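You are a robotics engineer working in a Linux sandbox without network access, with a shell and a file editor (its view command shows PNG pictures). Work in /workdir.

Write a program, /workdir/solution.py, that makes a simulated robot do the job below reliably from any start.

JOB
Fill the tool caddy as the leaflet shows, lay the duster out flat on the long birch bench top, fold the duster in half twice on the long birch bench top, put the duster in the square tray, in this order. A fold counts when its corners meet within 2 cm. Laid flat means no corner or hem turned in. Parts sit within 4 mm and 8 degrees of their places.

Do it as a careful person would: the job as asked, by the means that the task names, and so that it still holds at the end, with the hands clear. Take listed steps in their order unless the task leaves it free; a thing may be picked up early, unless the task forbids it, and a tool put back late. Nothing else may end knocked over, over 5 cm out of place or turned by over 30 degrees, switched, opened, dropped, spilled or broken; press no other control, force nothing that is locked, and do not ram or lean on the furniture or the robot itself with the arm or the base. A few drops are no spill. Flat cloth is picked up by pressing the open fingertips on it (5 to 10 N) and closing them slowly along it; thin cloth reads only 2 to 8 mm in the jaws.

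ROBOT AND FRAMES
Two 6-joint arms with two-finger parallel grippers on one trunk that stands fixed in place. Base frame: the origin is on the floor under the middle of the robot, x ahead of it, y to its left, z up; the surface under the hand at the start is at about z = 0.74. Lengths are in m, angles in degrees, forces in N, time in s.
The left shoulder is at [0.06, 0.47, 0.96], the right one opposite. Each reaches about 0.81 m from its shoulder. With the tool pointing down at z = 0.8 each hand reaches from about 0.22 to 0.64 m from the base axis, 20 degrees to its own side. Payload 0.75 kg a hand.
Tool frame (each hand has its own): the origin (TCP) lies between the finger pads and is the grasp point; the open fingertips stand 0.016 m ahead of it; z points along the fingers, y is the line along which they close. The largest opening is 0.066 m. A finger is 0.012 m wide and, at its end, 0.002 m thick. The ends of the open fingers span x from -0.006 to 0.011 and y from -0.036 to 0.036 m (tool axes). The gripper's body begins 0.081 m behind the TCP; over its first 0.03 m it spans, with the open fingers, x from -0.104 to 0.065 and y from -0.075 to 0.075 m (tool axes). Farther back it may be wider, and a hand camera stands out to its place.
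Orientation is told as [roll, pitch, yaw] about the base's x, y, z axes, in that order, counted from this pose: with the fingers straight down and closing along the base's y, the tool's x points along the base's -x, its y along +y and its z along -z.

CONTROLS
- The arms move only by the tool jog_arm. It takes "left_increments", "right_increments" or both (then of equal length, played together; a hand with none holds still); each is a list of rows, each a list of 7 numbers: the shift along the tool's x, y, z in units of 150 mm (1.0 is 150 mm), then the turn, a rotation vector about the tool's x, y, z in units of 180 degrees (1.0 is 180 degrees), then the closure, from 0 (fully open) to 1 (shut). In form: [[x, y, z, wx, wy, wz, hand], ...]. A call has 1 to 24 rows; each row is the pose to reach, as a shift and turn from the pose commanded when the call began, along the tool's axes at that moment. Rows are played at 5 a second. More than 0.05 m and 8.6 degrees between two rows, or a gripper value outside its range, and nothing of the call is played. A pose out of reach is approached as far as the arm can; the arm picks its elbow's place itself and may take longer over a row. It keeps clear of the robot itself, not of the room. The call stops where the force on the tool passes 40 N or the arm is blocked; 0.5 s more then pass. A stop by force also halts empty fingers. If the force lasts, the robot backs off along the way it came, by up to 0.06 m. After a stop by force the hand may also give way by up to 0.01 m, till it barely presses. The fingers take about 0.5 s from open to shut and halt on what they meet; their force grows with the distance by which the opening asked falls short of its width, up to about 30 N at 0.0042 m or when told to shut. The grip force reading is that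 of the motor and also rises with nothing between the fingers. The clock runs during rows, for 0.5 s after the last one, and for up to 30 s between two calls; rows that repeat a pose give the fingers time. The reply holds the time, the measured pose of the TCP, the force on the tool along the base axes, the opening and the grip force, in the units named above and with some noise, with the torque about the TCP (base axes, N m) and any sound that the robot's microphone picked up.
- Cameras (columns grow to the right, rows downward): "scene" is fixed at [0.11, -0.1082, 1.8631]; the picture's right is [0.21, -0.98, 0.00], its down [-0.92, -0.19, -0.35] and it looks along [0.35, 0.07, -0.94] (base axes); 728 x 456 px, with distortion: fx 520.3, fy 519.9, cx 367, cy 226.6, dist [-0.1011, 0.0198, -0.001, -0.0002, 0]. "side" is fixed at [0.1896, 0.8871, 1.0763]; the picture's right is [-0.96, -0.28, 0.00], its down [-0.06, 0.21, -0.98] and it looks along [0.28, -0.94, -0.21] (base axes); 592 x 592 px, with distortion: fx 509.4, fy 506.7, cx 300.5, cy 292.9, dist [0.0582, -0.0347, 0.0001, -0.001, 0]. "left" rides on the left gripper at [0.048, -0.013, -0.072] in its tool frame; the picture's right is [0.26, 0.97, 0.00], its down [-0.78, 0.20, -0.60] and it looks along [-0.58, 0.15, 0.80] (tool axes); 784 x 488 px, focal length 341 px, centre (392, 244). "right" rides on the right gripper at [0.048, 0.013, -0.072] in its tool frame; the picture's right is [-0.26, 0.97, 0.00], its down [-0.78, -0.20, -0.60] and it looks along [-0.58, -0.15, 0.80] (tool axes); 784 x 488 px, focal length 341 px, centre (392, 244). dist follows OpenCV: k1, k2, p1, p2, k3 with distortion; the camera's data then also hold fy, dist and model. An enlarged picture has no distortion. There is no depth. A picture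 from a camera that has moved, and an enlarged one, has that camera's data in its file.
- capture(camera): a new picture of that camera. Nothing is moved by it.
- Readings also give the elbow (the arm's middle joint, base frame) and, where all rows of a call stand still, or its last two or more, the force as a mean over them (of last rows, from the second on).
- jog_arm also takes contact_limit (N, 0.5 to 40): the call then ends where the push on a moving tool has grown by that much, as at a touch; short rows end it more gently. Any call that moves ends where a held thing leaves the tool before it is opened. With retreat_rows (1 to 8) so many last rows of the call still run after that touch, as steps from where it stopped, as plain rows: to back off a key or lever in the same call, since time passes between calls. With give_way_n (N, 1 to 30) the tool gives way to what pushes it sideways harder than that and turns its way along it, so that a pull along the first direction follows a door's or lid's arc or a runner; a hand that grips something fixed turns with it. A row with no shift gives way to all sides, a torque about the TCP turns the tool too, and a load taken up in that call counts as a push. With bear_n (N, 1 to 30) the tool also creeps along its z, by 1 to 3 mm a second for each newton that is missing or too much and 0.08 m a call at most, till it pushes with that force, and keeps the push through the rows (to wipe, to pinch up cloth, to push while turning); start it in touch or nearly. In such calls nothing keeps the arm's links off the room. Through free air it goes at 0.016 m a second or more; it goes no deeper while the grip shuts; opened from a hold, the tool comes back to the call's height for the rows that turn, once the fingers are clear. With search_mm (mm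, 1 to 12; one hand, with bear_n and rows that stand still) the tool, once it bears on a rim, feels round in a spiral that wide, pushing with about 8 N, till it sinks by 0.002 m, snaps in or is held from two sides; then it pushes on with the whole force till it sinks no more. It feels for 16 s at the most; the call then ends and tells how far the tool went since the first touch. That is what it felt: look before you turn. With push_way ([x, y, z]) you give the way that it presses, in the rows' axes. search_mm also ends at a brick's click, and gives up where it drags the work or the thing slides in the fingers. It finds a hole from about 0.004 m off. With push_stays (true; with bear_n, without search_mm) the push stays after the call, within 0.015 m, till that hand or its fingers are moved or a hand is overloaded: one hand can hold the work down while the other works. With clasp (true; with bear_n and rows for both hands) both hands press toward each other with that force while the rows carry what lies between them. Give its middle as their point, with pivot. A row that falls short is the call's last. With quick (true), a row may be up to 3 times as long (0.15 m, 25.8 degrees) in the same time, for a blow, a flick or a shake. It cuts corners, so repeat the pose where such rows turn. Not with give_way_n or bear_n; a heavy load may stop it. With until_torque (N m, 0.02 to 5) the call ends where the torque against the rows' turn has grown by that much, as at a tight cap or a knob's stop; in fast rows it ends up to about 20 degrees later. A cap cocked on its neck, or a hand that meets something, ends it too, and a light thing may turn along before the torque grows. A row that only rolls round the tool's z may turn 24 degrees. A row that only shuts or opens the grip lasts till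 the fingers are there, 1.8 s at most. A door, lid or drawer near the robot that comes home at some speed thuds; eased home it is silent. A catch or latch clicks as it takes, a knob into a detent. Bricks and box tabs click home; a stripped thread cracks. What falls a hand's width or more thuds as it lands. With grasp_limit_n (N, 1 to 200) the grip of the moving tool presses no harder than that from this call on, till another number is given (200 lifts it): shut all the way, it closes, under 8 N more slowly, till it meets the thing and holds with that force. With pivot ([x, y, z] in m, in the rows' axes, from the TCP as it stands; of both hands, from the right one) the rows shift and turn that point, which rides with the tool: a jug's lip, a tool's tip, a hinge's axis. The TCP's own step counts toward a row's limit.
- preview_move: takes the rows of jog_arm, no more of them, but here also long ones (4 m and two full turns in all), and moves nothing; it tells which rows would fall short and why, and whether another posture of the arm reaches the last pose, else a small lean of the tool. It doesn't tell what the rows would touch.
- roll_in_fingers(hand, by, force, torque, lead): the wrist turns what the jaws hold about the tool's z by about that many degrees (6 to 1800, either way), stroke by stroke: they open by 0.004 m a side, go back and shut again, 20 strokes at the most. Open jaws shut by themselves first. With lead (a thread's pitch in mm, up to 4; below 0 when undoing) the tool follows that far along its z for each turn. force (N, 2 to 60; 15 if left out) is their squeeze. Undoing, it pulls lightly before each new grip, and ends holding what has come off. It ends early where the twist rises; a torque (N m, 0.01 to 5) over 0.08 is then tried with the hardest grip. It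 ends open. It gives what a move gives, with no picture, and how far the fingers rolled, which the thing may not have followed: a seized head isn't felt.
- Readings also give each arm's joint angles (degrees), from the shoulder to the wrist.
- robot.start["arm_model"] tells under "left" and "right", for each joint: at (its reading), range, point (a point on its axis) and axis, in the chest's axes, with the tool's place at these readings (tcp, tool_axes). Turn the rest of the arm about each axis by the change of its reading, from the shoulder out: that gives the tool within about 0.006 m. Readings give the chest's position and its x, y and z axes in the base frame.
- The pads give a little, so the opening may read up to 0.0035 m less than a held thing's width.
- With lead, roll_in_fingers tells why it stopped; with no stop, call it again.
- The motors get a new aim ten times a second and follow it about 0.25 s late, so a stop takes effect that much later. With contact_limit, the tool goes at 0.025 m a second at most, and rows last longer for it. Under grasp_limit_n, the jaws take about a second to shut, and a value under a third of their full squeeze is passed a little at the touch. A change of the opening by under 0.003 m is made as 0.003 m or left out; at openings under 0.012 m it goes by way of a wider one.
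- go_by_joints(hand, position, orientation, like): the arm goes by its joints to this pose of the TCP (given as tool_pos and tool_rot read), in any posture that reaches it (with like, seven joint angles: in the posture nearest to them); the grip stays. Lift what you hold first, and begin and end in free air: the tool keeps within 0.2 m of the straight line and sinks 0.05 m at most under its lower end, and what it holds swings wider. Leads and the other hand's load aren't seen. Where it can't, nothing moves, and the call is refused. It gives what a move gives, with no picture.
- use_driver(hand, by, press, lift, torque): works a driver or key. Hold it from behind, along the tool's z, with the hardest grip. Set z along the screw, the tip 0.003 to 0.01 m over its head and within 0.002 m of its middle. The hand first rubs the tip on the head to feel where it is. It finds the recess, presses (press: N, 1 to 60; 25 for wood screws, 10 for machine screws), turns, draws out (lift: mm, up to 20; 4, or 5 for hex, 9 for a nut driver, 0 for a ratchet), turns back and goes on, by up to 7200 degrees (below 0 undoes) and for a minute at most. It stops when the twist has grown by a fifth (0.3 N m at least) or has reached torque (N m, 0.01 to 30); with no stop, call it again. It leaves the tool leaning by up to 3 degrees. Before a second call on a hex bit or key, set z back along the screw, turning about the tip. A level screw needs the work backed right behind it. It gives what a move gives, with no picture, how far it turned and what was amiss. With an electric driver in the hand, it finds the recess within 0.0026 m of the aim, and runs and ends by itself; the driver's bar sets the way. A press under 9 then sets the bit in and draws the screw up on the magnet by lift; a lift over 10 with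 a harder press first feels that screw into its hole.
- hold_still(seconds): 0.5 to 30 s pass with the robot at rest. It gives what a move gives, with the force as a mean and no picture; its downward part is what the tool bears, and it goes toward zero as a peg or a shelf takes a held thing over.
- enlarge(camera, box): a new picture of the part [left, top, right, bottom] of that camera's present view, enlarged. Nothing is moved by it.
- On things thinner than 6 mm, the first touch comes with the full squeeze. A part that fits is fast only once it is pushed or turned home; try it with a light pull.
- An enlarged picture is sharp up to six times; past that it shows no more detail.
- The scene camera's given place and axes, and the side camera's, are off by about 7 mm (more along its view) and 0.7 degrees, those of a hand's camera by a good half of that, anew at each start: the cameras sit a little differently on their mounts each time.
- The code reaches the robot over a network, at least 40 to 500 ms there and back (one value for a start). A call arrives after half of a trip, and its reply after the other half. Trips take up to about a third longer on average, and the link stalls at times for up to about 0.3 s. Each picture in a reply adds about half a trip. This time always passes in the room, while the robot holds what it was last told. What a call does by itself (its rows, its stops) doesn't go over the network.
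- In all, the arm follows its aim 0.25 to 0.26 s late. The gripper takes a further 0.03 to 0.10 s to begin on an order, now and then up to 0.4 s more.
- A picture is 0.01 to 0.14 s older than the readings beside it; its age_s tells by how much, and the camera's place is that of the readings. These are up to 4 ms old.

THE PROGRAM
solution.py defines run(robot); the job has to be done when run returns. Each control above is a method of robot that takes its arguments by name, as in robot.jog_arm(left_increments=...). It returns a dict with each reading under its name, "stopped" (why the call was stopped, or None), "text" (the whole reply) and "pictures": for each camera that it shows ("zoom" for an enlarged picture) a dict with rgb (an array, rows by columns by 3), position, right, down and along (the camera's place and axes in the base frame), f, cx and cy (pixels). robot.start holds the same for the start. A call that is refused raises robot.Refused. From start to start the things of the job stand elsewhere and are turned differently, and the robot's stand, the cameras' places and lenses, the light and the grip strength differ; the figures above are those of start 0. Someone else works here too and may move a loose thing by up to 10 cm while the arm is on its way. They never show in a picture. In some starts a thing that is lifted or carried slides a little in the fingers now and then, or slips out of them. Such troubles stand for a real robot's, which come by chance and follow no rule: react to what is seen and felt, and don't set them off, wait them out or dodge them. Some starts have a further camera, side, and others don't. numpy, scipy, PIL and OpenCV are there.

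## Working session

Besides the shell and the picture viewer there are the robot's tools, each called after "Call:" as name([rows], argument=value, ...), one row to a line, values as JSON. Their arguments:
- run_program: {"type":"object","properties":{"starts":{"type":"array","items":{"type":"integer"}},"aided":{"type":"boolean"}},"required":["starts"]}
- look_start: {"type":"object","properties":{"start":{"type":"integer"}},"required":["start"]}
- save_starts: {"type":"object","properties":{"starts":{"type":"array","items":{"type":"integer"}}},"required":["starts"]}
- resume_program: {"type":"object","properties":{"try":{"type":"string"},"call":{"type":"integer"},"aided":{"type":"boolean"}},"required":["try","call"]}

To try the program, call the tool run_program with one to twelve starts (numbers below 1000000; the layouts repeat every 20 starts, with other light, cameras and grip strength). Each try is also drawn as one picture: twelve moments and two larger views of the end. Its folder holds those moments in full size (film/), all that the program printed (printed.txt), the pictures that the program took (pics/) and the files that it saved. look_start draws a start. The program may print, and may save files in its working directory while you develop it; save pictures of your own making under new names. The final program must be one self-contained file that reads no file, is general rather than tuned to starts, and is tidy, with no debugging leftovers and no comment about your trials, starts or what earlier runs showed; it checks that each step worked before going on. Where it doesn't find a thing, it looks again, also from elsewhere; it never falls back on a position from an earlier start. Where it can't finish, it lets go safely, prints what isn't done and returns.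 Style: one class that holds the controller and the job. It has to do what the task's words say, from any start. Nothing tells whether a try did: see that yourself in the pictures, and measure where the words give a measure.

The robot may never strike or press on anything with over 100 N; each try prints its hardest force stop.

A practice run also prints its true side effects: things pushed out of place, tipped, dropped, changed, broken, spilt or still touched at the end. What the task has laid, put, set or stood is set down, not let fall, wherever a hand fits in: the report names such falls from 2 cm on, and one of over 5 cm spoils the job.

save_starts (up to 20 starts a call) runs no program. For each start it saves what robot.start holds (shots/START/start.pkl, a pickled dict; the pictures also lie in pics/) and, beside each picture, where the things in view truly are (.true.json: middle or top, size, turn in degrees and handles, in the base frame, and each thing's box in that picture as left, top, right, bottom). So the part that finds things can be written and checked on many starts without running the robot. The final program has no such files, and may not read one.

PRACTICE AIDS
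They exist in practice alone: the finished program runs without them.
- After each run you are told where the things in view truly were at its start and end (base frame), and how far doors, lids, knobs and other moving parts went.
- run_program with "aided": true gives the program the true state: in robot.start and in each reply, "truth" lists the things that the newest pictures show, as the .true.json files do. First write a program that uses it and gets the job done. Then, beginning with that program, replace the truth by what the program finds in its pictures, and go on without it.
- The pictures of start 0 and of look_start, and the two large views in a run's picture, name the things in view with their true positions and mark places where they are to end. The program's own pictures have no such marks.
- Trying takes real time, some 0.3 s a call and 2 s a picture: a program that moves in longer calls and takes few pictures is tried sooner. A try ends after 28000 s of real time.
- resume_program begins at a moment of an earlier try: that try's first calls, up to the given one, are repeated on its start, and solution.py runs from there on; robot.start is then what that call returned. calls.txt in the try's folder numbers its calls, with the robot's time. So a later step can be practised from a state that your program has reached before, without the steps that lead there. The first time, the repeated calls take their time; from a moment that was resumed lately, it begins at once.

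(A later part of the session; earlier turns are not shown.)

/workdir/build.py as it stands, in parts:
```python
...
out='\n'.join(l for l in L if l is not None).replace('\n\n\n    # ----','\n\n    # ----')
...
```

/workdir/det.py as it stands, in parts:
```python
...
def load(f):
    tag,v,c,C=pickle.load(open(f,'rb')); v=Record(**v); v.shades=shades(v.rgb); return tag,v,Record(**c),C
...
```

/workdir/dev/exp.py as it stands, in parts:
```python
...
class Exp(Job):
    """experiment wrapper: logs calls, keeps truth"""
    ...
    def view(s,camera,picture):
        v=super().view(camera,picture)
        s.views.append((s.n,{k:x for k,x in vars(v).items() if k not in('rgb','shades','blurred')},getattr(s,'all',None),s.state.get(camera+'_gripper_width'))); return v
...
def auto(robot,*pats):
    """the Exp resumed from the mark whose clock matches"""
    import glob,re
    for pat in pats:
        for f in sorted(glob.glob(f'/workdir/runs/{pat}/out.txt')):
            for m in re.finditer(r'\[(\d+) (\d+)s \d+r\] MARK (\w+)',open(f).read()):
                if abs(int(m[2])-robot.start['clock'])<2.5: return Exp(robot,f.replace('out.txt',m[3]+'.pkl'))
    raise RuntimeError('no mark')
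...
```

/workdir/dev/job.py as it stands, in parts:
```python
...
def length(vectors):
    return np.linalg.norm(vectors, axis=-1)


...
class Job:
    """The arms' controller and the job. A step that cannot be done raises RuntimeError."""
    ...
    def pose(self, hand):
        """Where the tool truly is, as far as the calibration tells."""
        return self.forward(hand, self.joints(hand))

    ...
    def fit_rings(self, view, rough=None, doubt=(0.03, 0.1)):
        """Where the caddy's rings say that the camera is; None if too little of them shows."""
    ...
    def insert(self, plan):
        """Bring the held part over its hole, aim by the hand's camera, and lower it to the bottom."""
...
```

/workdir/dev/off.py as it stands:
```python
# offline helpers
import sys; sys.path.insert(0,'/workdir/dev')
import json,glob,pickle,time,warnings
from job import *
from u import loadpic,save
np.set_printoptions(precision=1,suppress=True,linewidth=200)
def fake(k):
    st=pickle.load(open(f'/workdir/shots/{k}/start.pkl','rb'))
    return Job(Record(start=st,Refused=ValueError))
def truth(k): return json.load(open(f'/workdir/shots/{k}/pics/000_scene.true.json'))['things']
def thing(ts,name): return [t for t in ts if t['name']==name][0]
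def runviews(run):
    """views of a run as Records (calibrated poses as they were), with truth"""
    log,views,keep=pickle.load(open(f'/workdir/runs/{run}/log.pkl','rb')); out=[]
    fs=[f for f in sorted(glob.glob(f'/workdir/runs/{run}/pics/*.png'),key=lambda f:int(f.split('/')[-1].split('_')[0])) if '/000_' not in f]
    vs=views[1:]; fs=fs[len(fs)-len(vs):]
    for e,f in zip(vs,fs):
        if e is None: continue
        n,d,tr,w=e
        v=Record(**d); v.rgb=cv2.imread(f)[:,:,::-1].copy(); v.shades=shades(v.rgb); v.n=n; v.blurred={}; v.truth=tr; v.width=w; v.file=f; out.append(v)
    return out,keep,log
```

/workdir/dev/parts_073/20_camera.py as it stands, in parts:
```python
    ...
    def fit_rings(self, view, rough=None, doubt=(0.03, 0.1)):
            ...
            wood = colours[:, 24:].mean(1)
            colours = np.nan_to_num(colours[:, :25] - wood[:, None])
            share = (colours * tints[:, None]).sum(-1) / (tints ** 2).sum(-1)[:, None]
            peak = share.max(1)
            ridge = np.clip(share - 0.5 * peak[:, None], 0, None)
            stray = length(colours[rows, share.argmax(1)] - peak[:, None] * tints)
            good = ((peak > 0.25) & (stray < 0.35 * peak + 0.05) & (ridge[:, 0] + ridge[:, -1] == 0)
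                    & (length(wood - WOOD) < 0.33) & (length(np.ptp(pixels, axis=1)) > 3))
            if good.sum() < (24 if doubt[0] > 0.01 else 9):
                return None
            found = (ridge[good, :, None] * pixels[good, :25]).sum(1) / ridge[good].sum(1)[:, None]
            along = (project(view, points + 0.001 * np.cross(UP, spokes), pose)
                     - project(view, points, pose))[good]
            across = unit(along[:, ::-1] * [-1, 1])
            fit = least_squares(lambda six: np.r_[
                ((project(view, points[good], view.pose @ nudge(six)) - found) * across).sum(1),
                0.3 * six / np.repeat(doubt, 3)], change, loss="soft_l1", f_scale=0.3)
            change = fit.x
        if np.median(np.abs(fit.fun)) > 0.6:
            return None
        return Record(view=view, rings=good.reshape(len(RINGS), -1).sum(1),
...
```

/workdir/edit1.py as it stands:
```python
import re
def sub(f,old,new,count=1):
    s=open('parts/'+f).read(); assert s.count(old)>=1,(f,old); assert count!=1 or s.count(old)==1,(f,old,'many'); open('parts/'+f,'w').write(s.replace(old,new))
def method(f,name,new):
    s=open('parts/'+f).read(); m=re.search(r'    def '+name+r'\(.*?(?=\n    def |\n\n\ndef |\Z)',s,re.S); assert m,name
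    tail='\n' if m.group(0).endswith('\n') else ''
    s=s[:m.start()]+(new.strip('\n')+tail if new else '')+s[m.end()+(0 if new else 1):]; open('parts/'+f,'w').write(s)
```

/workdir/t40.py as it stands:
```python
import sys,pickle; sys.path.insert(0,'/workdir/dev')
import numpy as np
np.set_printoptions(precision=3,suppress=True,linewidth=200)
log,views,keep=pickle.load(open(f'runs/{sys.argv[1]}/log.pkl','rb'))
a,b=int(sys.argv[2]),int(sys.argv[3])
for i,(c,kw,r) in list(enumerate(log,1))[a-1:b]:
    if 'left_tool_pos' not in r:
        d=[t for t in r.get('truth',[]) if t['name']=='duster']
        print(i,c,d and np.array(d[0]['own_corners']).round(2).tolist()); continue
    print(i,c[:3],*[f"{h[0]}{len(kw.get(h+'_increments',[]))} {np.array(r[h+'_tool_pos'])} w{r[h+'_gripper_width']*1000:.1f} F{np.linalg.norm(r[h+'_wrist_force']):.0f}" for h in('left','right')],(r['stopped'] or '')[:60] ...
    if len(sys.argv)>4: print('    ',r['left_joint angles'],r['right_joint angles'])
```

```bash
cd /workdir; cat > t47.py <<'E'
import sys,pickle,json; sys.path.insert(0,'/workdir/dev')
from exp import *
from PIL import Image
import glob
ims=[]
for r,f in (('076_start194','254_zoom'),('076_start186','290_zoom')):
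    fs=sorted(glob.glob(f'runs/{r}/pics/*_zoom.png'))
    log,views,keep=pickle.load(open(f'runs/{r}/log.pkl','rb'))
    print([ (l[0],l[1].get('box')) for l in log if l[0] in('enlarge',)][-12:])
    ims.append(cv2.imread(fs[-7]))
cv2.imwrite('v/a.png',np.hstack([cv2.resize(i,(640,640)) for i in ims]))
E
python t47.py; sed -n 1,36p parts/20_camera.py
```

```text
[('enlarge', [281, 169, 489, 375]), ('enlarge', [310, 228, 429, 347]), ('enlarge', [281, 169, 489, 375]), ('enlarge', [310, 228, 429, 347]), ('enlarge', [128, 42, 544, 449]), ('enlarge', [274, 159, 390, 275]), ('enlarge', [128, 42, 544, 449]), ('enlarge', [274, 159, 390, 275]), ('enlarge', [128, 42, 544, 449]), ('enlarge', [274, 159, 391, 275]), ('enlarge', [300, 242, 419, 362]), ('enlarge', [310, 230, 428, 349])]
[('enlarge', [292, 159, 521, 348]), ('enlarge', [339, 215, 460, 337]), ('enlarge', [292, 159, 521, 348]), ('enlarge', [339, 215, 460, 337]), ('enlarge', [101, 88, 603, 426]), ('enlarge', [240, 163, 361, 282]), ('enlarge', [101, 88, 603, 426]), ('enlarge', [240, 163, 361, 282]), ('enlarge', [101, 88, 603, 426]), ('enlarge', [240, 163, 361, 282]), ('enlarge', [339, 214, 460, 337]), ('enlarge', [324, 206, 446, 328])]
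    # ---- Cameras and calibration ----

    def view(self, camera, picture):
        """A picture together with the calibrated pose of its camera."""
        left, _, right = np.linalg.svd(np.c_[picture["right"], picture["down"], picture["along"]])
        view = Record(camera=camera, rgb=picture["rgb"], shades=shades(picture["rgb"]) - self.casts[camera],
                      blurred={},
                      given=frame(picture["position"], left @ right), bend=picture.get("dist"),
                      focal=np.array([picture["f"], picture.get("fy", picture["f"])]),
                      centre=np.array([picture["cx"], picture["cy"]]),
                      joints=self.read_joints(camera) if camera in HANDS else None)
        if camera in HANDS:
            view.on_tool = np.linalg.inv(self.forward(camera, view.joints)) @ view.given
        view.pose = self.camera_pose(view)
        return view

    def camera_pose(self, view):
        mount = nudge(self.mounts[view.camera])
        if view.camera in HANDS:
            tool = self.forward(view.camera, view.joints + self.offsets[view.camera])
            return tool @ view.on_tool @ mount
        given = (self.scene or view).given
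        return given @ mount @ np.linalg.inv(given) @ view.given

    def look(self, hand):
        return self.view(hand, self.call("capture", camera=hand)["pictures"][hand])

    def look_down(self, low, high):
        """An enlarged scene picture of the bench between two corners."""
        corners = [(x, y, z) for x in (low[0], high[0]) for y in (low[1], high[1])
                   for z in (BENCH, BENCH + 0.09)]
        size = self.scene.rgb.shape[1::-1]
        pixels = np.clip(project(self.scene, corners, self.camera_pose(self.scene)), 0, size)
        box = np.r_[pixels.min(0), pixels.max(0)].astype(int).tolist()
        return self.view("scene", self.call("enlarge", camera="scene", box=box)["pictures"]["zoom"])
```

View /workdir/v/a.png

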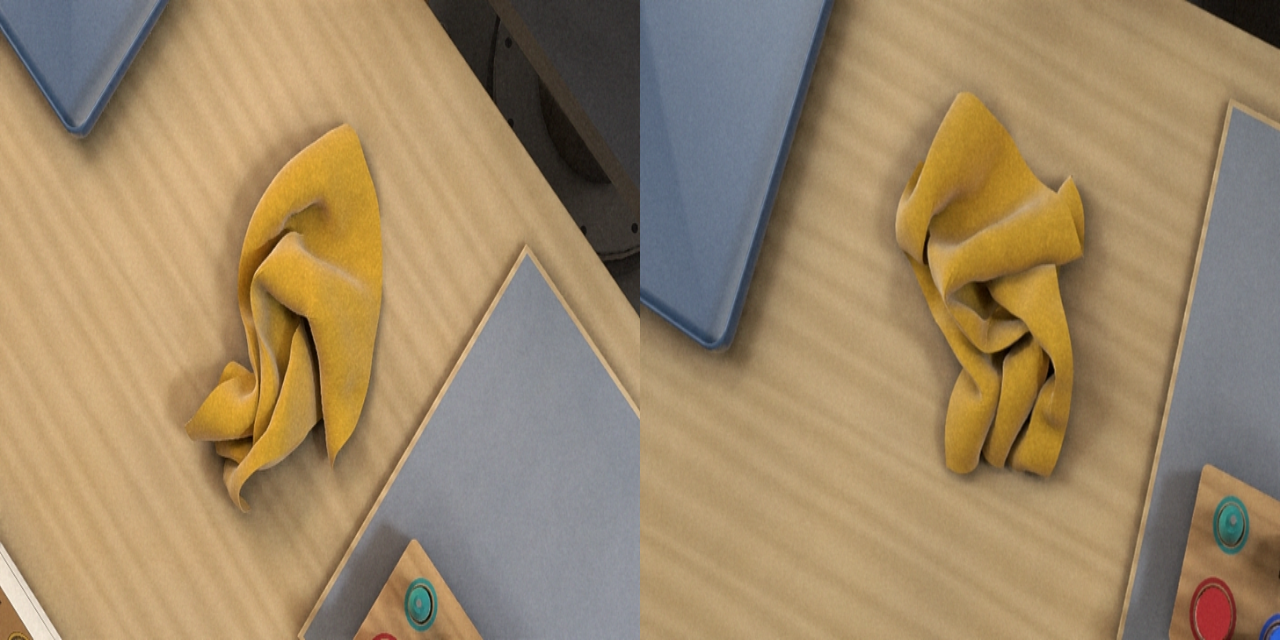

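```bash
cd /workdir; cat > t47.py <<'E'
import sys,pickle,json; sys.path.insert(0,'/workdir/dev')
from exp import *
import glob
ims=[]
for r in ('076_start194','076_start186'):
    fs=sorted(glob.glob(f'runs/{r}/pics/*_zoom.png'))
    log,views,keep=pickle.load(open(f'runs/{r}/log.pkl','rb'))
    f=fs[-9]; print(f)
    s=Exp.__new__(Exp); vars(s).update(keep); s.views=[]; s.n=0; s.state={}
    p=json.load(open(f.replace('.png','.json'))); p={**p,'rgb':cv2.imread(f)[:,:,::-1]}
    if 'f' not in p: print(p.keys())
    c,_=pickle.load(open(f'runs/{r}/cal.pkl','rb')),0
    s.caddy=c[1]['caddy']
    v=Job.view(s,'scene',p)
    seen=s.fit_rings(v,doubt=(.02,.02)); print(seen and seen.rings)
    seen=s.fit_rings(v,doubt=(.005,.005)); print(seen and seen.rings)
    ims.append(cv2.imread(f))
cv2.imwrite('v/a.png',np.hstack([cv2.resize(i,(640,640)) for i in ims]))
E
python t47.py; grep -n "^RINGS" -A4 parts/00_head.py; grep -n "^WOOD" parts/00_head.py
```

```text
runs/076_start194/pics/252_zoom.png
None
None
runs/076_start186/pics/290_zoom.png
None
[11 16 16 13 13]
50:RINGS = {
51-    "red tube": (0.01685, (0.90, 0.46)), "blue tube": (0.01685, (-0.96, 1.13)),
52-    "black tube": (0.01685, (-0.27, 0.46)), "yellow tube": (0.01685, (-0.07, -0.77)),
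53-    "punch": (0.01285, (-1.04, 0.31)),
54-}
43:WOOD = np.array([0.28, -0.42])
```

View /workdir/v/a.png

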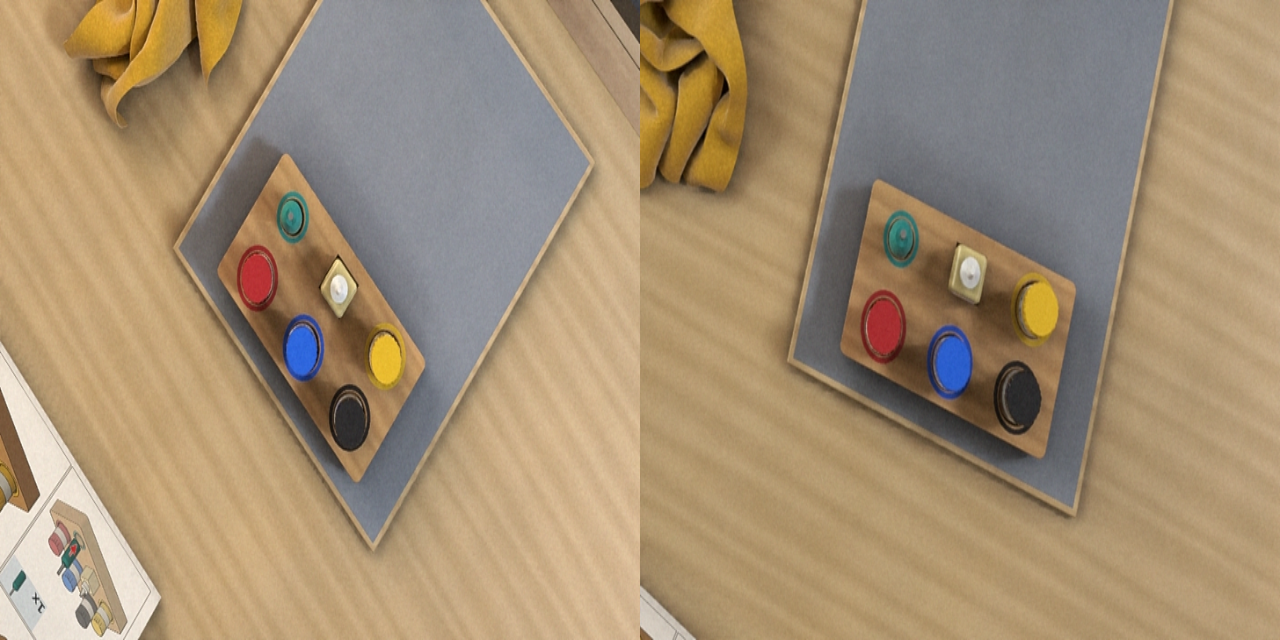

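```bash
cd /workdir; cp -r parts dev/parts_076; cat > ed76.py <<'E'
from edit1 import *
sub('20_camera.py','''            if good.sum() < (24 if doubt[0] > 0.01 else 9):
                return None
''','''            if good.sum() < (24 if doubt[0] > 0.01 else 9):
                if span > 0.003:  # The caps of parts that are in may fill the wider spans.
                    continue
                return None
''')
E
python ed76.py; python build.py; cat > t47.py <<'E'
import sys,pickle,json,re; sys.path.insert(0,'/workdir/dev')
from exp import *
import glob
for r in sorted(glob.glob('runs/076_*')+glob.glob('runs/073_*')+glob.glob('runs/072_*')):
    try: n,keep=pickle.load(open(f'{r}/cal.pkl','rb'))
    except Exception as e: continue
    s=Exp.__new__(Exp); vars(s).update(keep); s.views=[]; s.n=0; s.state={}
    o=open(r+'/out.txt').read()
    m=re.findall(r'caddy [\d.]+ (\[.*\])',o)
    # last picture whose size is that of a caddy look
    fs=sorted(glob.glob(f'{r}/pics/*_zoom.png')); best=None; res=[]
    for f in fs:
        p=json.load(open(f.replace('.png','.json')))
        a=np.array(p['along']); c=np.array(p['position']); 
        if c[2]<1.4: continue
        im=cv2.imread(f); p['rgb']=im[:,:,::-1]; v=Record(pose=None)
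        H,W=im.shape[:2]
        ray=np.array(p['right'])*(W/2-p['cx'])/p['f']+np.array(p['down'])*(H/2-p['cy'])/p['f']+a
        hit=c+ray*(.766-c[2])/ray[2]
        if length(hit[:2]-s.caddy[:2,3])<.03 and W/p['f']<.36: res.append((f,p))
        if len(res)>9: break
    f,p=res[-1]
    v=Job.view(s,'scene',p); seen=s.fit_rings(v,doubt=(.02,.02))
    print(r[5:],len(res),m[-1] if m else None,seen and seen.rings, seen and ((seen.view.pose@np.linalg.inv(seen.pose))[:3,3]-s.caddy[:3,3])*1000)
E
python t47.py
```

```text
1899 lines 1859 final; 0 over 120
072_start138 8 [16  9 15  8  5] [16  9 15  8  5] [-0.2 -0.   1.6]Traceback (most recent call last):
  File "/workdir/t47.py", line 22, in <module>
    f,p=res[-1]
        ~~~^^^^
IndexError: list index out of range
```

```bash
cd /workdir; sed -i 's/    f,p=res\[-1\]/    if not res: continue\n    f,p=res[-1]/; s/W\/p\[.f.\]<.36/W\/p["f"]<.42/' t47.py; timeout 500 python t47.py
```

```text
072_start138 9 [16  9 15  8  5] [16  9 15  8  5] [-0.2 -0.   1.6]
072_start144 9 [22 19 17 11 18] [22 19 17 11 18] [-0.  -0.3  0.9]
072_start145 9 [22 20 17 12 19] [22 20 17 12 19] [ 0.1 -0.2  0.7]
072_start153 9 [18 12 15 10 17] [18 12 15 10 17] [-0.3 -0.   1.5]
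072_start154 9 [22 17 18  9 19] [22 17 18  9 19] [ 0.1 -0.2  0.5]
073_start160 9 [16 17 10 10 19] [16 17 10 10 19] [ 0.9 -0.5 -1.2]
073_start165 9 [21 12 14 11 10] [21 12 14 11 10] [ 0.3 -0.   0.3]
073_start166 10 [22 16 14 10  6] [22 16 14 10  6] [ 0.9 -0.6 -0.8]
073_start167 9 [17 10 14  9 12] [17 10 14  9 12] [ 0.3  0.2 -0.3]
073_start168 10 [16 14 14 10 12] [16 14 14 10 12] [-0.  -0.1  0.5]
073_start169 9 [21 15 13 12 19] [21 15 13 12 19] [-0.2 -0.1  1.6]
073_start178 9 [14 10  9  9  7] [14 10  9  9  7] [0.4 0.3 0.5]
076_start180 9 [23 22 19 10 19] [23 22 19 10 19] [ 0.1 -0.3  0.5]
076_start183 9 [21 10 13  9 17] [21 10 13  9 17] [ 0.4  0.  -0.3]
076_start184 9 [17 12 16 11 19] [17 12 16 11 19] [-0.2 -0.1  1.4]
076_start189 9 [22 15 22  8 16] [22 15 22  8 16] [0.1 0.1 0.2]
076_start193 9 [13 11 18  9 11] [13 11 18  9 11] [0.1 0.2 0.5]
076_start194 10 [13 12  8 14 36] [13 12  8 13 25] [ 0.2 -0.2  4.8]
076_start198 9 [19 16 19 10 13] [19 16 19 10 13] [0.  0.1 0. ]
```

```bash
cd /workdir; tail -22 runs/076_start189/out.txt | cut -c1-260; ls runs/076_start189/s5[3-7]*; python t40.py runs/076_start189 540 575 | cut -c1-220
```

```text
[532 1018s 1855r] SMOOTH 0 3
[534 1022s 1859r] see 0.91 open 0.93 top 0.762 [[16, 283, 8], [303, 249, 1], [232, -19, 1], [-10, 0, 1]] quad [[-15, -3], [15, 284], [309, 251], [262, -27]] sides [289 296 282 278] gaps [ 6  2  9 17]
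[537 1036s 1873r] SMOOTH 2 2
[539 1041s 1877r] see 0.91 open 0.93 top 0.762 [[16, 283, 8], [307, 250, 1], [232, -19, 1], [-10, 0, 1]] quad [[-15, -3], [15, 284], [310, 252], [262, -27]] sides [289 296 283 278] gaps [ 6  2  5 17]
[542 1054s 1894r] SMOOTH 3 0
[544 1059s 1898r] see 0.92 open 0.95 top 0.757 [[16, 283, 8], [307, 250, 1], [246, -20, 5], [-10, 0, 1]] quad [[-15, -3], [15, 284], [310, 252], [269, -28]] sides [289 296 282 285] gaps [ 6  2  5 14]
[547 1072s 1912r] SMOOTH 2 3
[550 1079s 1917r] see 0.92 open 0.94 top 0.756 [[25, 288, 8], [314, 242, 1], [246, -20, 5], [-10, 1, 1]] quad [[-16, 0], [24, 289], [317, 244], [268, -30]] sides [292 295 278 285] gaps [ 5  3  5 14]
[550 1079s 1917r] FETCH 2.4
[554 1095s 1932r] STOP stopped in row 14 (right hand): the held thing left the tool; the commanded pose is now the measured one
[556 1098s 1938r] STOP stopped in row 4 (right hand): the held thing left the tool; the commanded pose is now the measured one
[556 1098s 1938r] pinch left corner 3 16 lean 7/-15 w 1.5
[556 1098s 1938r] pinch right corner 0 19 lean 2/0 w 0.0
[560 1106s 1953r] STOP stopped in row 11 (right hand): the held thing left the tool; the commanded pose is now the measured one
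[562 1108s 1958r] pinch right corner 0 15 lean 2/0 w 1.9
[564 1110s 1965r] held 0.71 open 0.71 top 0.894 [[-11, 287, 150], [180, 317, 1], [188, 28, 3], [-8, 10, 109]] quad [[-31, 22], [-52, 280], [183, 320], [201, 32]] sides [259 239 289 232] gaps [ 5 29  7 15]
[564 1110s 1965r] draw [77.9 98.3] [70.  63.4]
[566 1112s 1970r] held 0.5 open 0.47 top 0.973 [[-11, 286, 228], [75, 331, 1], [130, 50, 3], [-9, 11, 195]] quad [[-36, -6], [-79, 252], [79, 339], [138, 51]] sides [262 180 295 184] gaps [13 20  8 11]
[566 1112s 1970r] draw [137.4 152.2] [ 12.  -39.6]
[568 1114s 1975r] held 0.41 open 0.41 top 0.965 [[-9, 284, 178], [60, 298, 1], [122, 19, 2], [-6, 11, 210]] quad [[-32, 6], [-48, 281], [69, 299], [124, 12]] sides [276 118 292 156] gaps [11 21 10 11]
[568 1114s 1975r] draw [147.6 118.5] [  3.  -56.3]
[578 1129s 2003r] TROUBLE RuntimeError('the duster was not found')
runs/076_start189/s534_see.png
runs/076_start189/s539_see.png
runs/076_start189/s544_see.png
runs/076_start189/s550_see.png
runs/076_start189/s564_held.png
runs/076_start189/s566_held.png
runs/076_start189/s568_held.pngTraceback (most recent call last):
  File "/workdir/t40.py", line 4, in <module>
    log,views,keep=pickle.load(open(f'runs/{sys.argv[1]}/log.pkl','rb'))
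                               ~~~~^^^^^^^^^^^^^^^^^^^^^^^^^^^^^^^^^^^^
FileNotFoundError: [Errno 2] No such file or directory: 'runs/runs/076_start189/log.pkl'
```

```bash
cd /workdir; python t40.py 076_start189 563 574 | cut -c1-250; python - <<'E'
import cv2,numpy as np
fs=['s550_see','s564_held','s566_held','s568_held']
cv2.imwrite('v/a.png',np.hstack([cv2.imread(f'runs/076_start189/{f}.png') for f in fs]))
E
```

```text
563 jog l9 [ 0.282 -0.078  0.865] w1.5 F6 r9 [ 0.283 -0.351  0.896] w1.9 F4 
564 enlarge [[0.28, -0.35, 0.89], [0.47, -0.38, 0.74], [0.48, -0.09, 0.74], [0.28, -0.08, 0.85]]
565 jog l7 [ 0.281 -0.078  0.951] w1.5 F17 r7 [ 0.283 -0.351  0.975] w1.9 F4 
566 enlarge [[0.28, -0.35, 0.97], [0.36, -0.4, 0.74], [0.42, -0.12, 0.74], [0.28, -0.08, 0.94]]
567 jog l4 [ 0.283 -0.077  0.967] w1.5 F5 r4 [ 0.285 -0.348  0.925] w1.9 F3 
568 enlarge [[0.28, -0.35, 0.92], [0.35, -0.36, 0.74], [0.41, -0.08, 0.74], [0.28, -0.08, 0.95]]
569 jog l13 [ 0.284 -0.079  0.773] w1.5 F2 r13 [ 0.281 -0.347  0.772] w1.9 F2 
570 jog l3 [ 0.284 -0.079  0.772] w24.6 F5 r3 [ 0.281 -0.347  0.772] w23.9 F3 
571 jog l5 [ 0.284 -0.078  0.84 ] w24.6 F5 r5 [ 0.283 -0.349  0.843] w23.9 F5 
572 jog l24 [0.182 0.103 1.01 ] w24.6 F9 r24 [ 0.184 -0.283  1.008] w23.9 F4 
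573 jog l14 [0.105 0.231 1.038] w24.6 F6 r14 [ 0.108 -0.228  1.035] w23.9 F5 
574 enlarge [[0.25, -0.27, 0.0], [0.35, -0.36, 0.0], [0.38, -0.18, 0.0], [0.35, -0.06, 0.01]]
```

View /workdir/v/a.png

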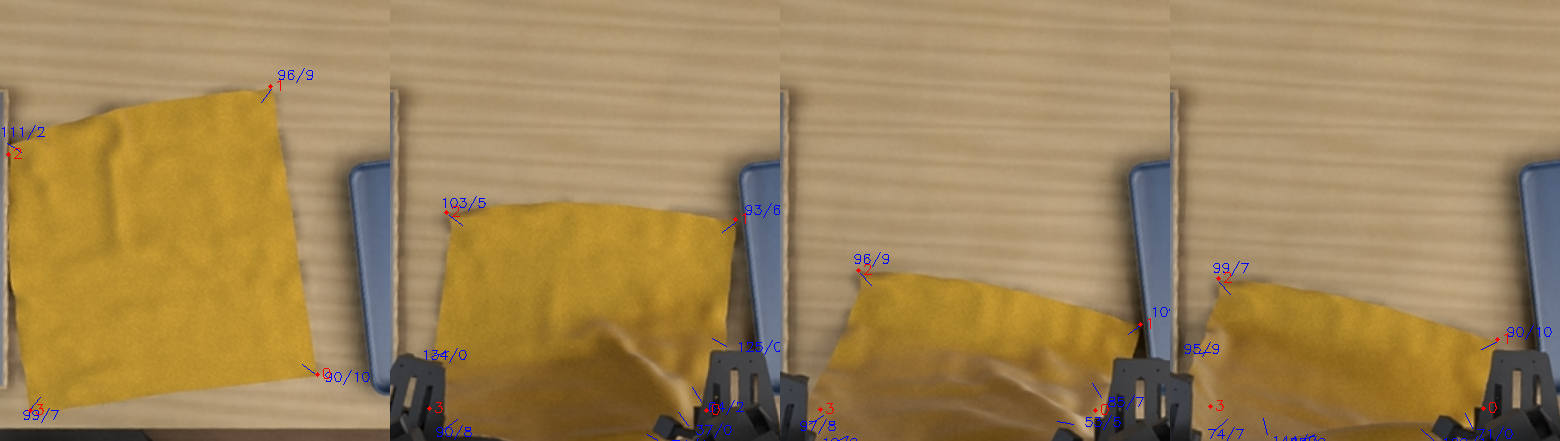

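```bash
cd /workdir; cat det.py | head -40; python det.py '076_*' raw1 6 0.6; grep -E "fold1|hems|under|MEET raw1|MEET flat" runs/076_start185/out.txt | cut -c1-200;  grep -E "fold1|hems|under|MEET raw1|MEET flat" runs/076_start182/out.txt | tail -7 | cut -c1-200
```

```text
# det.py RUNPAT tags cols cell_mm: rectified closeups
import sys; sys.path.insert(0,'/workdir/dev')
from off import *
import os
def load(f):
    tag,v,c,C=pickle.load(open(f,'rb')); v=Record(**v); v.shades=shades(v.rgb); return tag,v,Record(**c),C
def files(pats,tags): return [f for p in pats.split(',') for f in sorted(glob.glob(f'/workdir/runs/{p}/d*.pkl')) if f.split('_')[-1][:-4] in tags.split(',')]
def rect(v,mid,half,cell,z=.745):
    g=ground(mid[:2]-half,mid[:2]+half,z,cell)[::-1,::-1]
    return g,np.ascontiguousarray(np.nan_to_num(sample(v.rgb.astype(np.float32),project(v,g))).astype(np.uint8))
def sheet(ims,cols):
    h=max(i.shape[0] for i in ims); w=max(i.shape[1] for i in ims); M=np.zeros((-(-len(ims)//cols)*h,cols*w,3),np.uint8)
    for i,im in enumerate(ims): M[i//cols*h:,i%cols*w:][:im.shape[0],:im.shape[1]]=im
    os.path.exists("/workdir/v/a.png") and os.remove("/workdir/v/a.png")
    cv2.imwrite('/workdir/v/a.png',M[:,:,::-1])
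def pix(v,g,p):
    eye=v.pose[:3,3]; q=eye+(p-eye)*(g[0,0,2]-eye[2])/(p[2]-eye[2]); cell=g[0,0,0]-g[1,0,0]
    return (int((g[0,0,1]-q[1])/cell),int((g[0,0,0]-q[0])/cell))
if __name__=='__main__':
    ims=[]; cell=float(sys.argv[4])/1000
    for f in files(sys.argv[1],sys.argv[2]):
        tag,v,c,C=load(f); g,t=rect(v,c.middle,np.array([.1,.175 if tag[-1]=='1' else .11]),cell)
        for i,p in enumerate(C): q=pix(v,g,p); cv2.circle(t,q,2,(255,0,0),-1); cv2.putText(t,str(i),(q[0]+4,q[1]+4),0,.45,(255,0,0),1)
        cv2.putText(t,f.split('start')[1].replace('/d',' ')[:-4]+f' {c.share:.2f} {(c.sides*1000).round().astype(int)}',(3,13),0,.45,(0,0,0),1,cv2.LINE_AA); ims.append(t)
    sheet(ims,int(sys.argv[3]))
[270 466s 757r] hems [301.9 216.7] 6 0.266 False
[305 556s 1008r] hems [123.4 211.8] -6 0.266 False
[367 711s 1380r] hems [105.7 273.6] -26 0.266 False
[438 891s 1759r] hems [ 96.4 175.2] -18 0.266 False
[462 945s 1880r] hems [118.9  61.4] 8 0.216 False
[484 998s 1975r] hems [42.1 24.7] 4 0.235 True
[502 1045s 2035r] MEET flat open 0.96 [[288, 8, 7], [297, 287, 4], [7, 302, 9], [0, 25, 1]]
[509 1066s 2064r] hems [21.1 18.4]
[515 1076s 2090r] under [147.8 142.4] drift [12.   6.8] adv [12.6 11.1]
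[516 1078s 2105r] fold1 l tip [152.  34.   9.] corner [ -2. -17.  -4.] r tip [168. 239.  12.] corner [ 7. 28. 20.]
[517 1078s 2107r] under2 [140.  118.5]
[522 1092s 2134r] MEET raw1 21:76 30:73 open 0.49 [[199, -10, 8], [227, 269, 5], [153, 272, 21], [130, 14, 3]]
[561 1180s 2368r] under 149 adv 22
[563 1182s 2380r] under2 141.09609764276982
[627 1350s 2789r] hems [ 49.7 143.1] -15 0.266 False
[661 1444s 2989r] hems [ 69.7 169.2] -19 0.266 False
[657 1268s 2494r] hems [31.7 31.2] -1 0.258 True
[670 1298s 2539r] MEET flat open 0.97 [[-4, -1, 3], [281, 11, 11], [289, 296, 1], [-6, 286, 1]]
[680 1326s 2584r] hems [23.8 16.9]
[686 1335s 2625r] under [142.8 150.2] drift [10.9  6. ] adv [11.2 17. ]
[687 1337s 2636r] fold1 l tip [140.  58.   8.] corner [  7. -38.   5.] r tip [170. 272.   8.] corner [ 7. 32. 21.]
[688 1337s 2638r] under2 [134.  136.7]
[693 1349s 2655r] MEET raw1 10:57 32:51 open 0.46 [[124, 24, 29], [178, 29, 11], [203, 313, 1], [161, 304, 29]]
```

View /workdir/v/a.png

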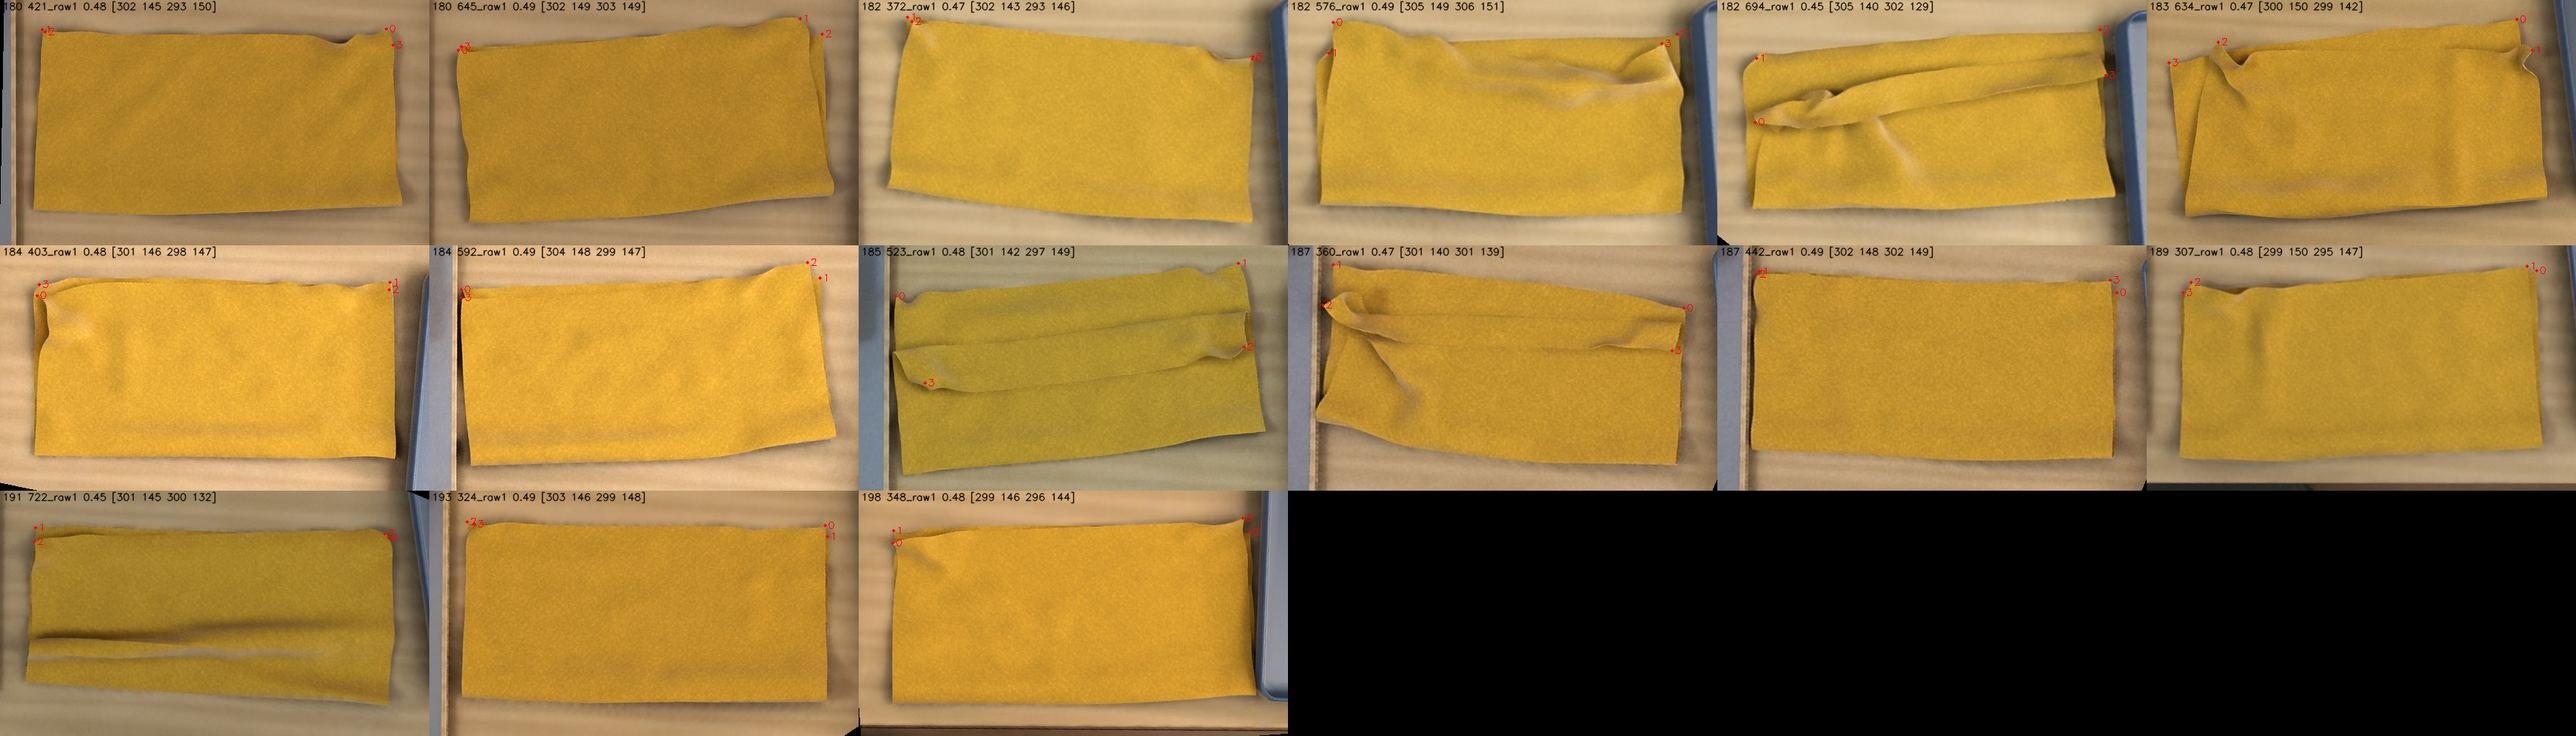

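```bash
cd /workdir; cat t46.py; cat t40.py; grep -n "STOP" runs/076_start182/out.txt | cut -c1-220 | head -12
```

```text
# fold-2: drag of the lower half and resulting offsets
import sys,glob,re,ast,numpy as np
np.set_printoptions(linewidth=200,precision=1,suppress=True)
R=[]
for pat in sys.argv[1].split(','):
  for d in sorted(glob.glob(f'runs/{pat}_*')):
    od=None; H=[]; u=None; k=None
    for l in open(d+'/out.txt'):
        m=re.match(r'\[(\d+) .*?\] (\S+) ?(.*)',l)
        if not m: continue
        n,w,rest=m.groups()
        if w=='MEET': C=np.array(ast.literal_eval(rest[rest.index('[['):]))
        if w=='MEET' and rest.startswith('flat'):
            near=np.argsort(C[:,0])[:2]; far=np.argsort(C[:,0])[2:]
            od=[far[C[far,1].argmin()],near[C[near,1].argmin()],near[C[near,1].argmax()],far[C[far,1].argmax()]]
        if w=='MEET' and rest.startswith('fold_away'): S=C[od]
        if w=='held' and '[[' in rest and od is not None: H.append(np.array(ast.literal_eval(rest[rest.index('[['):rest.index(']]')+2]))[od])
        if w=='hem' and 'sides' not in rest: hem=int(rest.split()[0]); k=len(H); u=None
        if w=='under' and 'drift' not in rest: u,adv=int(rest.split()[0]),int(rest.split()[2])
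        if w=='fold2': T=np.array(re.findall(r'tip \[(.*?)\]',rest)[0].split(),float)
        if w=='MEET' and rest.startswith('fold_across') and k and u:
            C=C[od]; D=C-C[0]; h=H[k-1:]; k=None
            print(d[5:8],d.split('start')[1],n,'hem',hem,'u',u,'adv',adv,'drag',[(x[0,:2]-h[0][0,:2]).tolist() for x in h[1:3]],'tip-c0 %.0f'%(T[1]-h[-1][0,1]),'strip',(S[1]-S[0])[:2].tolist(),(S[2]-S[3])[:2].tolist(),'->',D[1:,:2].tolist())
            R.append((hem,u,adv,D[2:,1].mean()-min(0,D[1,1]),D[2:,0].mean()-max(0,D[1,0]),D[3,1]-D[2,1],(S[2]-S[3])[1]))
R=np.array(R); R=R[(np.abs(R[:,3])<30)&(np.abs(R[:,1]-150)<25)]; print(len(R),'mean',R.mean(0),'sd',R.std(0))
for xs in ([1],[1,2],[0,1,2]):
    A=np.c_[R[:,xs],np.ones(len(R))]; c=np.linalg.lstsq(A,R[:,3],rcond=None)[0]; print(xs,c.round(2).tolist(),(R[:,3]-A@c).std().round(1))
import sys,pickle; sys.path.insert(0,'/workdir/dev')
import numpy as np
np.set_printoptions(precision=3,suppress=True,linewidth=200)
log,views,keep=pickle.load(open(f'runs/{sys.argv[1]}/log.pkl','rb'))
a,b=int(sys.argv[2]),int(sys.argv[3])
for i,(c,kw,r) in list(enumerate(log,1))[a-1:b]:
    if 'left_tool_pos' not in r:
        d=[t for t in r.get('truth',[]) if t['name']=='duster']
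        print(i,c,d and np.array(d[0]['own_corners']).round(2).tolist()); continue
    print(i,c[:3],*[f"{h[0]}{len(kw.get(h+'_increments',[]))} {np.array(r[h+'_tool_pos'])} w{r[h+'_gripper_width']*1000:.1f} F{np.linalg.norm(r[h+'_wrist_force']):.0f}" for h in('left','right')],(r['stopped'] or '')[:60])
    if len(sys.argv)>4: print('    ',r['left_joint angles'],r['right_joint angles'])
89:[309 480s 776r] STOP stopped in row 4 (left hand): the held thing left the tool; the commanded pose is now the measured one
110:[346 558s 931r] STOP stopped in row 11 (right hand): the force on the tool passed its limit at 47 N (the readings are from after the stop); the commanded pose is now the measured one
119:[355 568s 961r] STOP stopped in row 4 (right hand): the force on the tool passed its limit at 43 N (the readings are from after the stop) (hand on the other arm); the commanded pose is now the measured one
120:[356 570s 964r] STOP stopped in row 4 (left hand): the force on the tool passed its limit at 40 N (the readings are from after the stop) (hand on the other arm); the commanded pose is now the measured one
123:[359 573s 972r] STOP stopped in row 5 (right hand): the force on the tool passed its limit at 40 N (the readings are from after the stop) (hand on the other arm); the commanded pose is now the measured one
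124:[360 574s 977r] STOP stopped in row 6 (right hand): the force on the tool passed its limit at 40 N (the readings are from after the stop) (hand on the other arm); the commanded pose is now the measured one
127:[363 578s 986r] STOP stopped in row 4 (left hand): the force on the tool passed its limit at 40 N (the readings are from after the stop) (hand on the other arm); the commanded pose is now the measured one
176:[460 809s 1516r] STOP stopped in row 16 (right hand): the held thing left the tool; the commanded pose is now the measured one
191:[488 866s 1646r] STOP stopped in row 4 (right hand): the held thing left the tool; the commanded pose is now the measured one
222:[558 1041s 1984r] STOP stopped in row 15 (right hand): the held thing left the tool; the commanded pose is now the measured one
256:[608 1164s 2297r] STOP stopped in row 4 (right hand): the held thing left the tool; the commanded pose is now the measured one
280:[676 1321s 2569r] STOP stopped in row 14 (right hand): the held thing left the tool; the commanded pose is now the measured one
```

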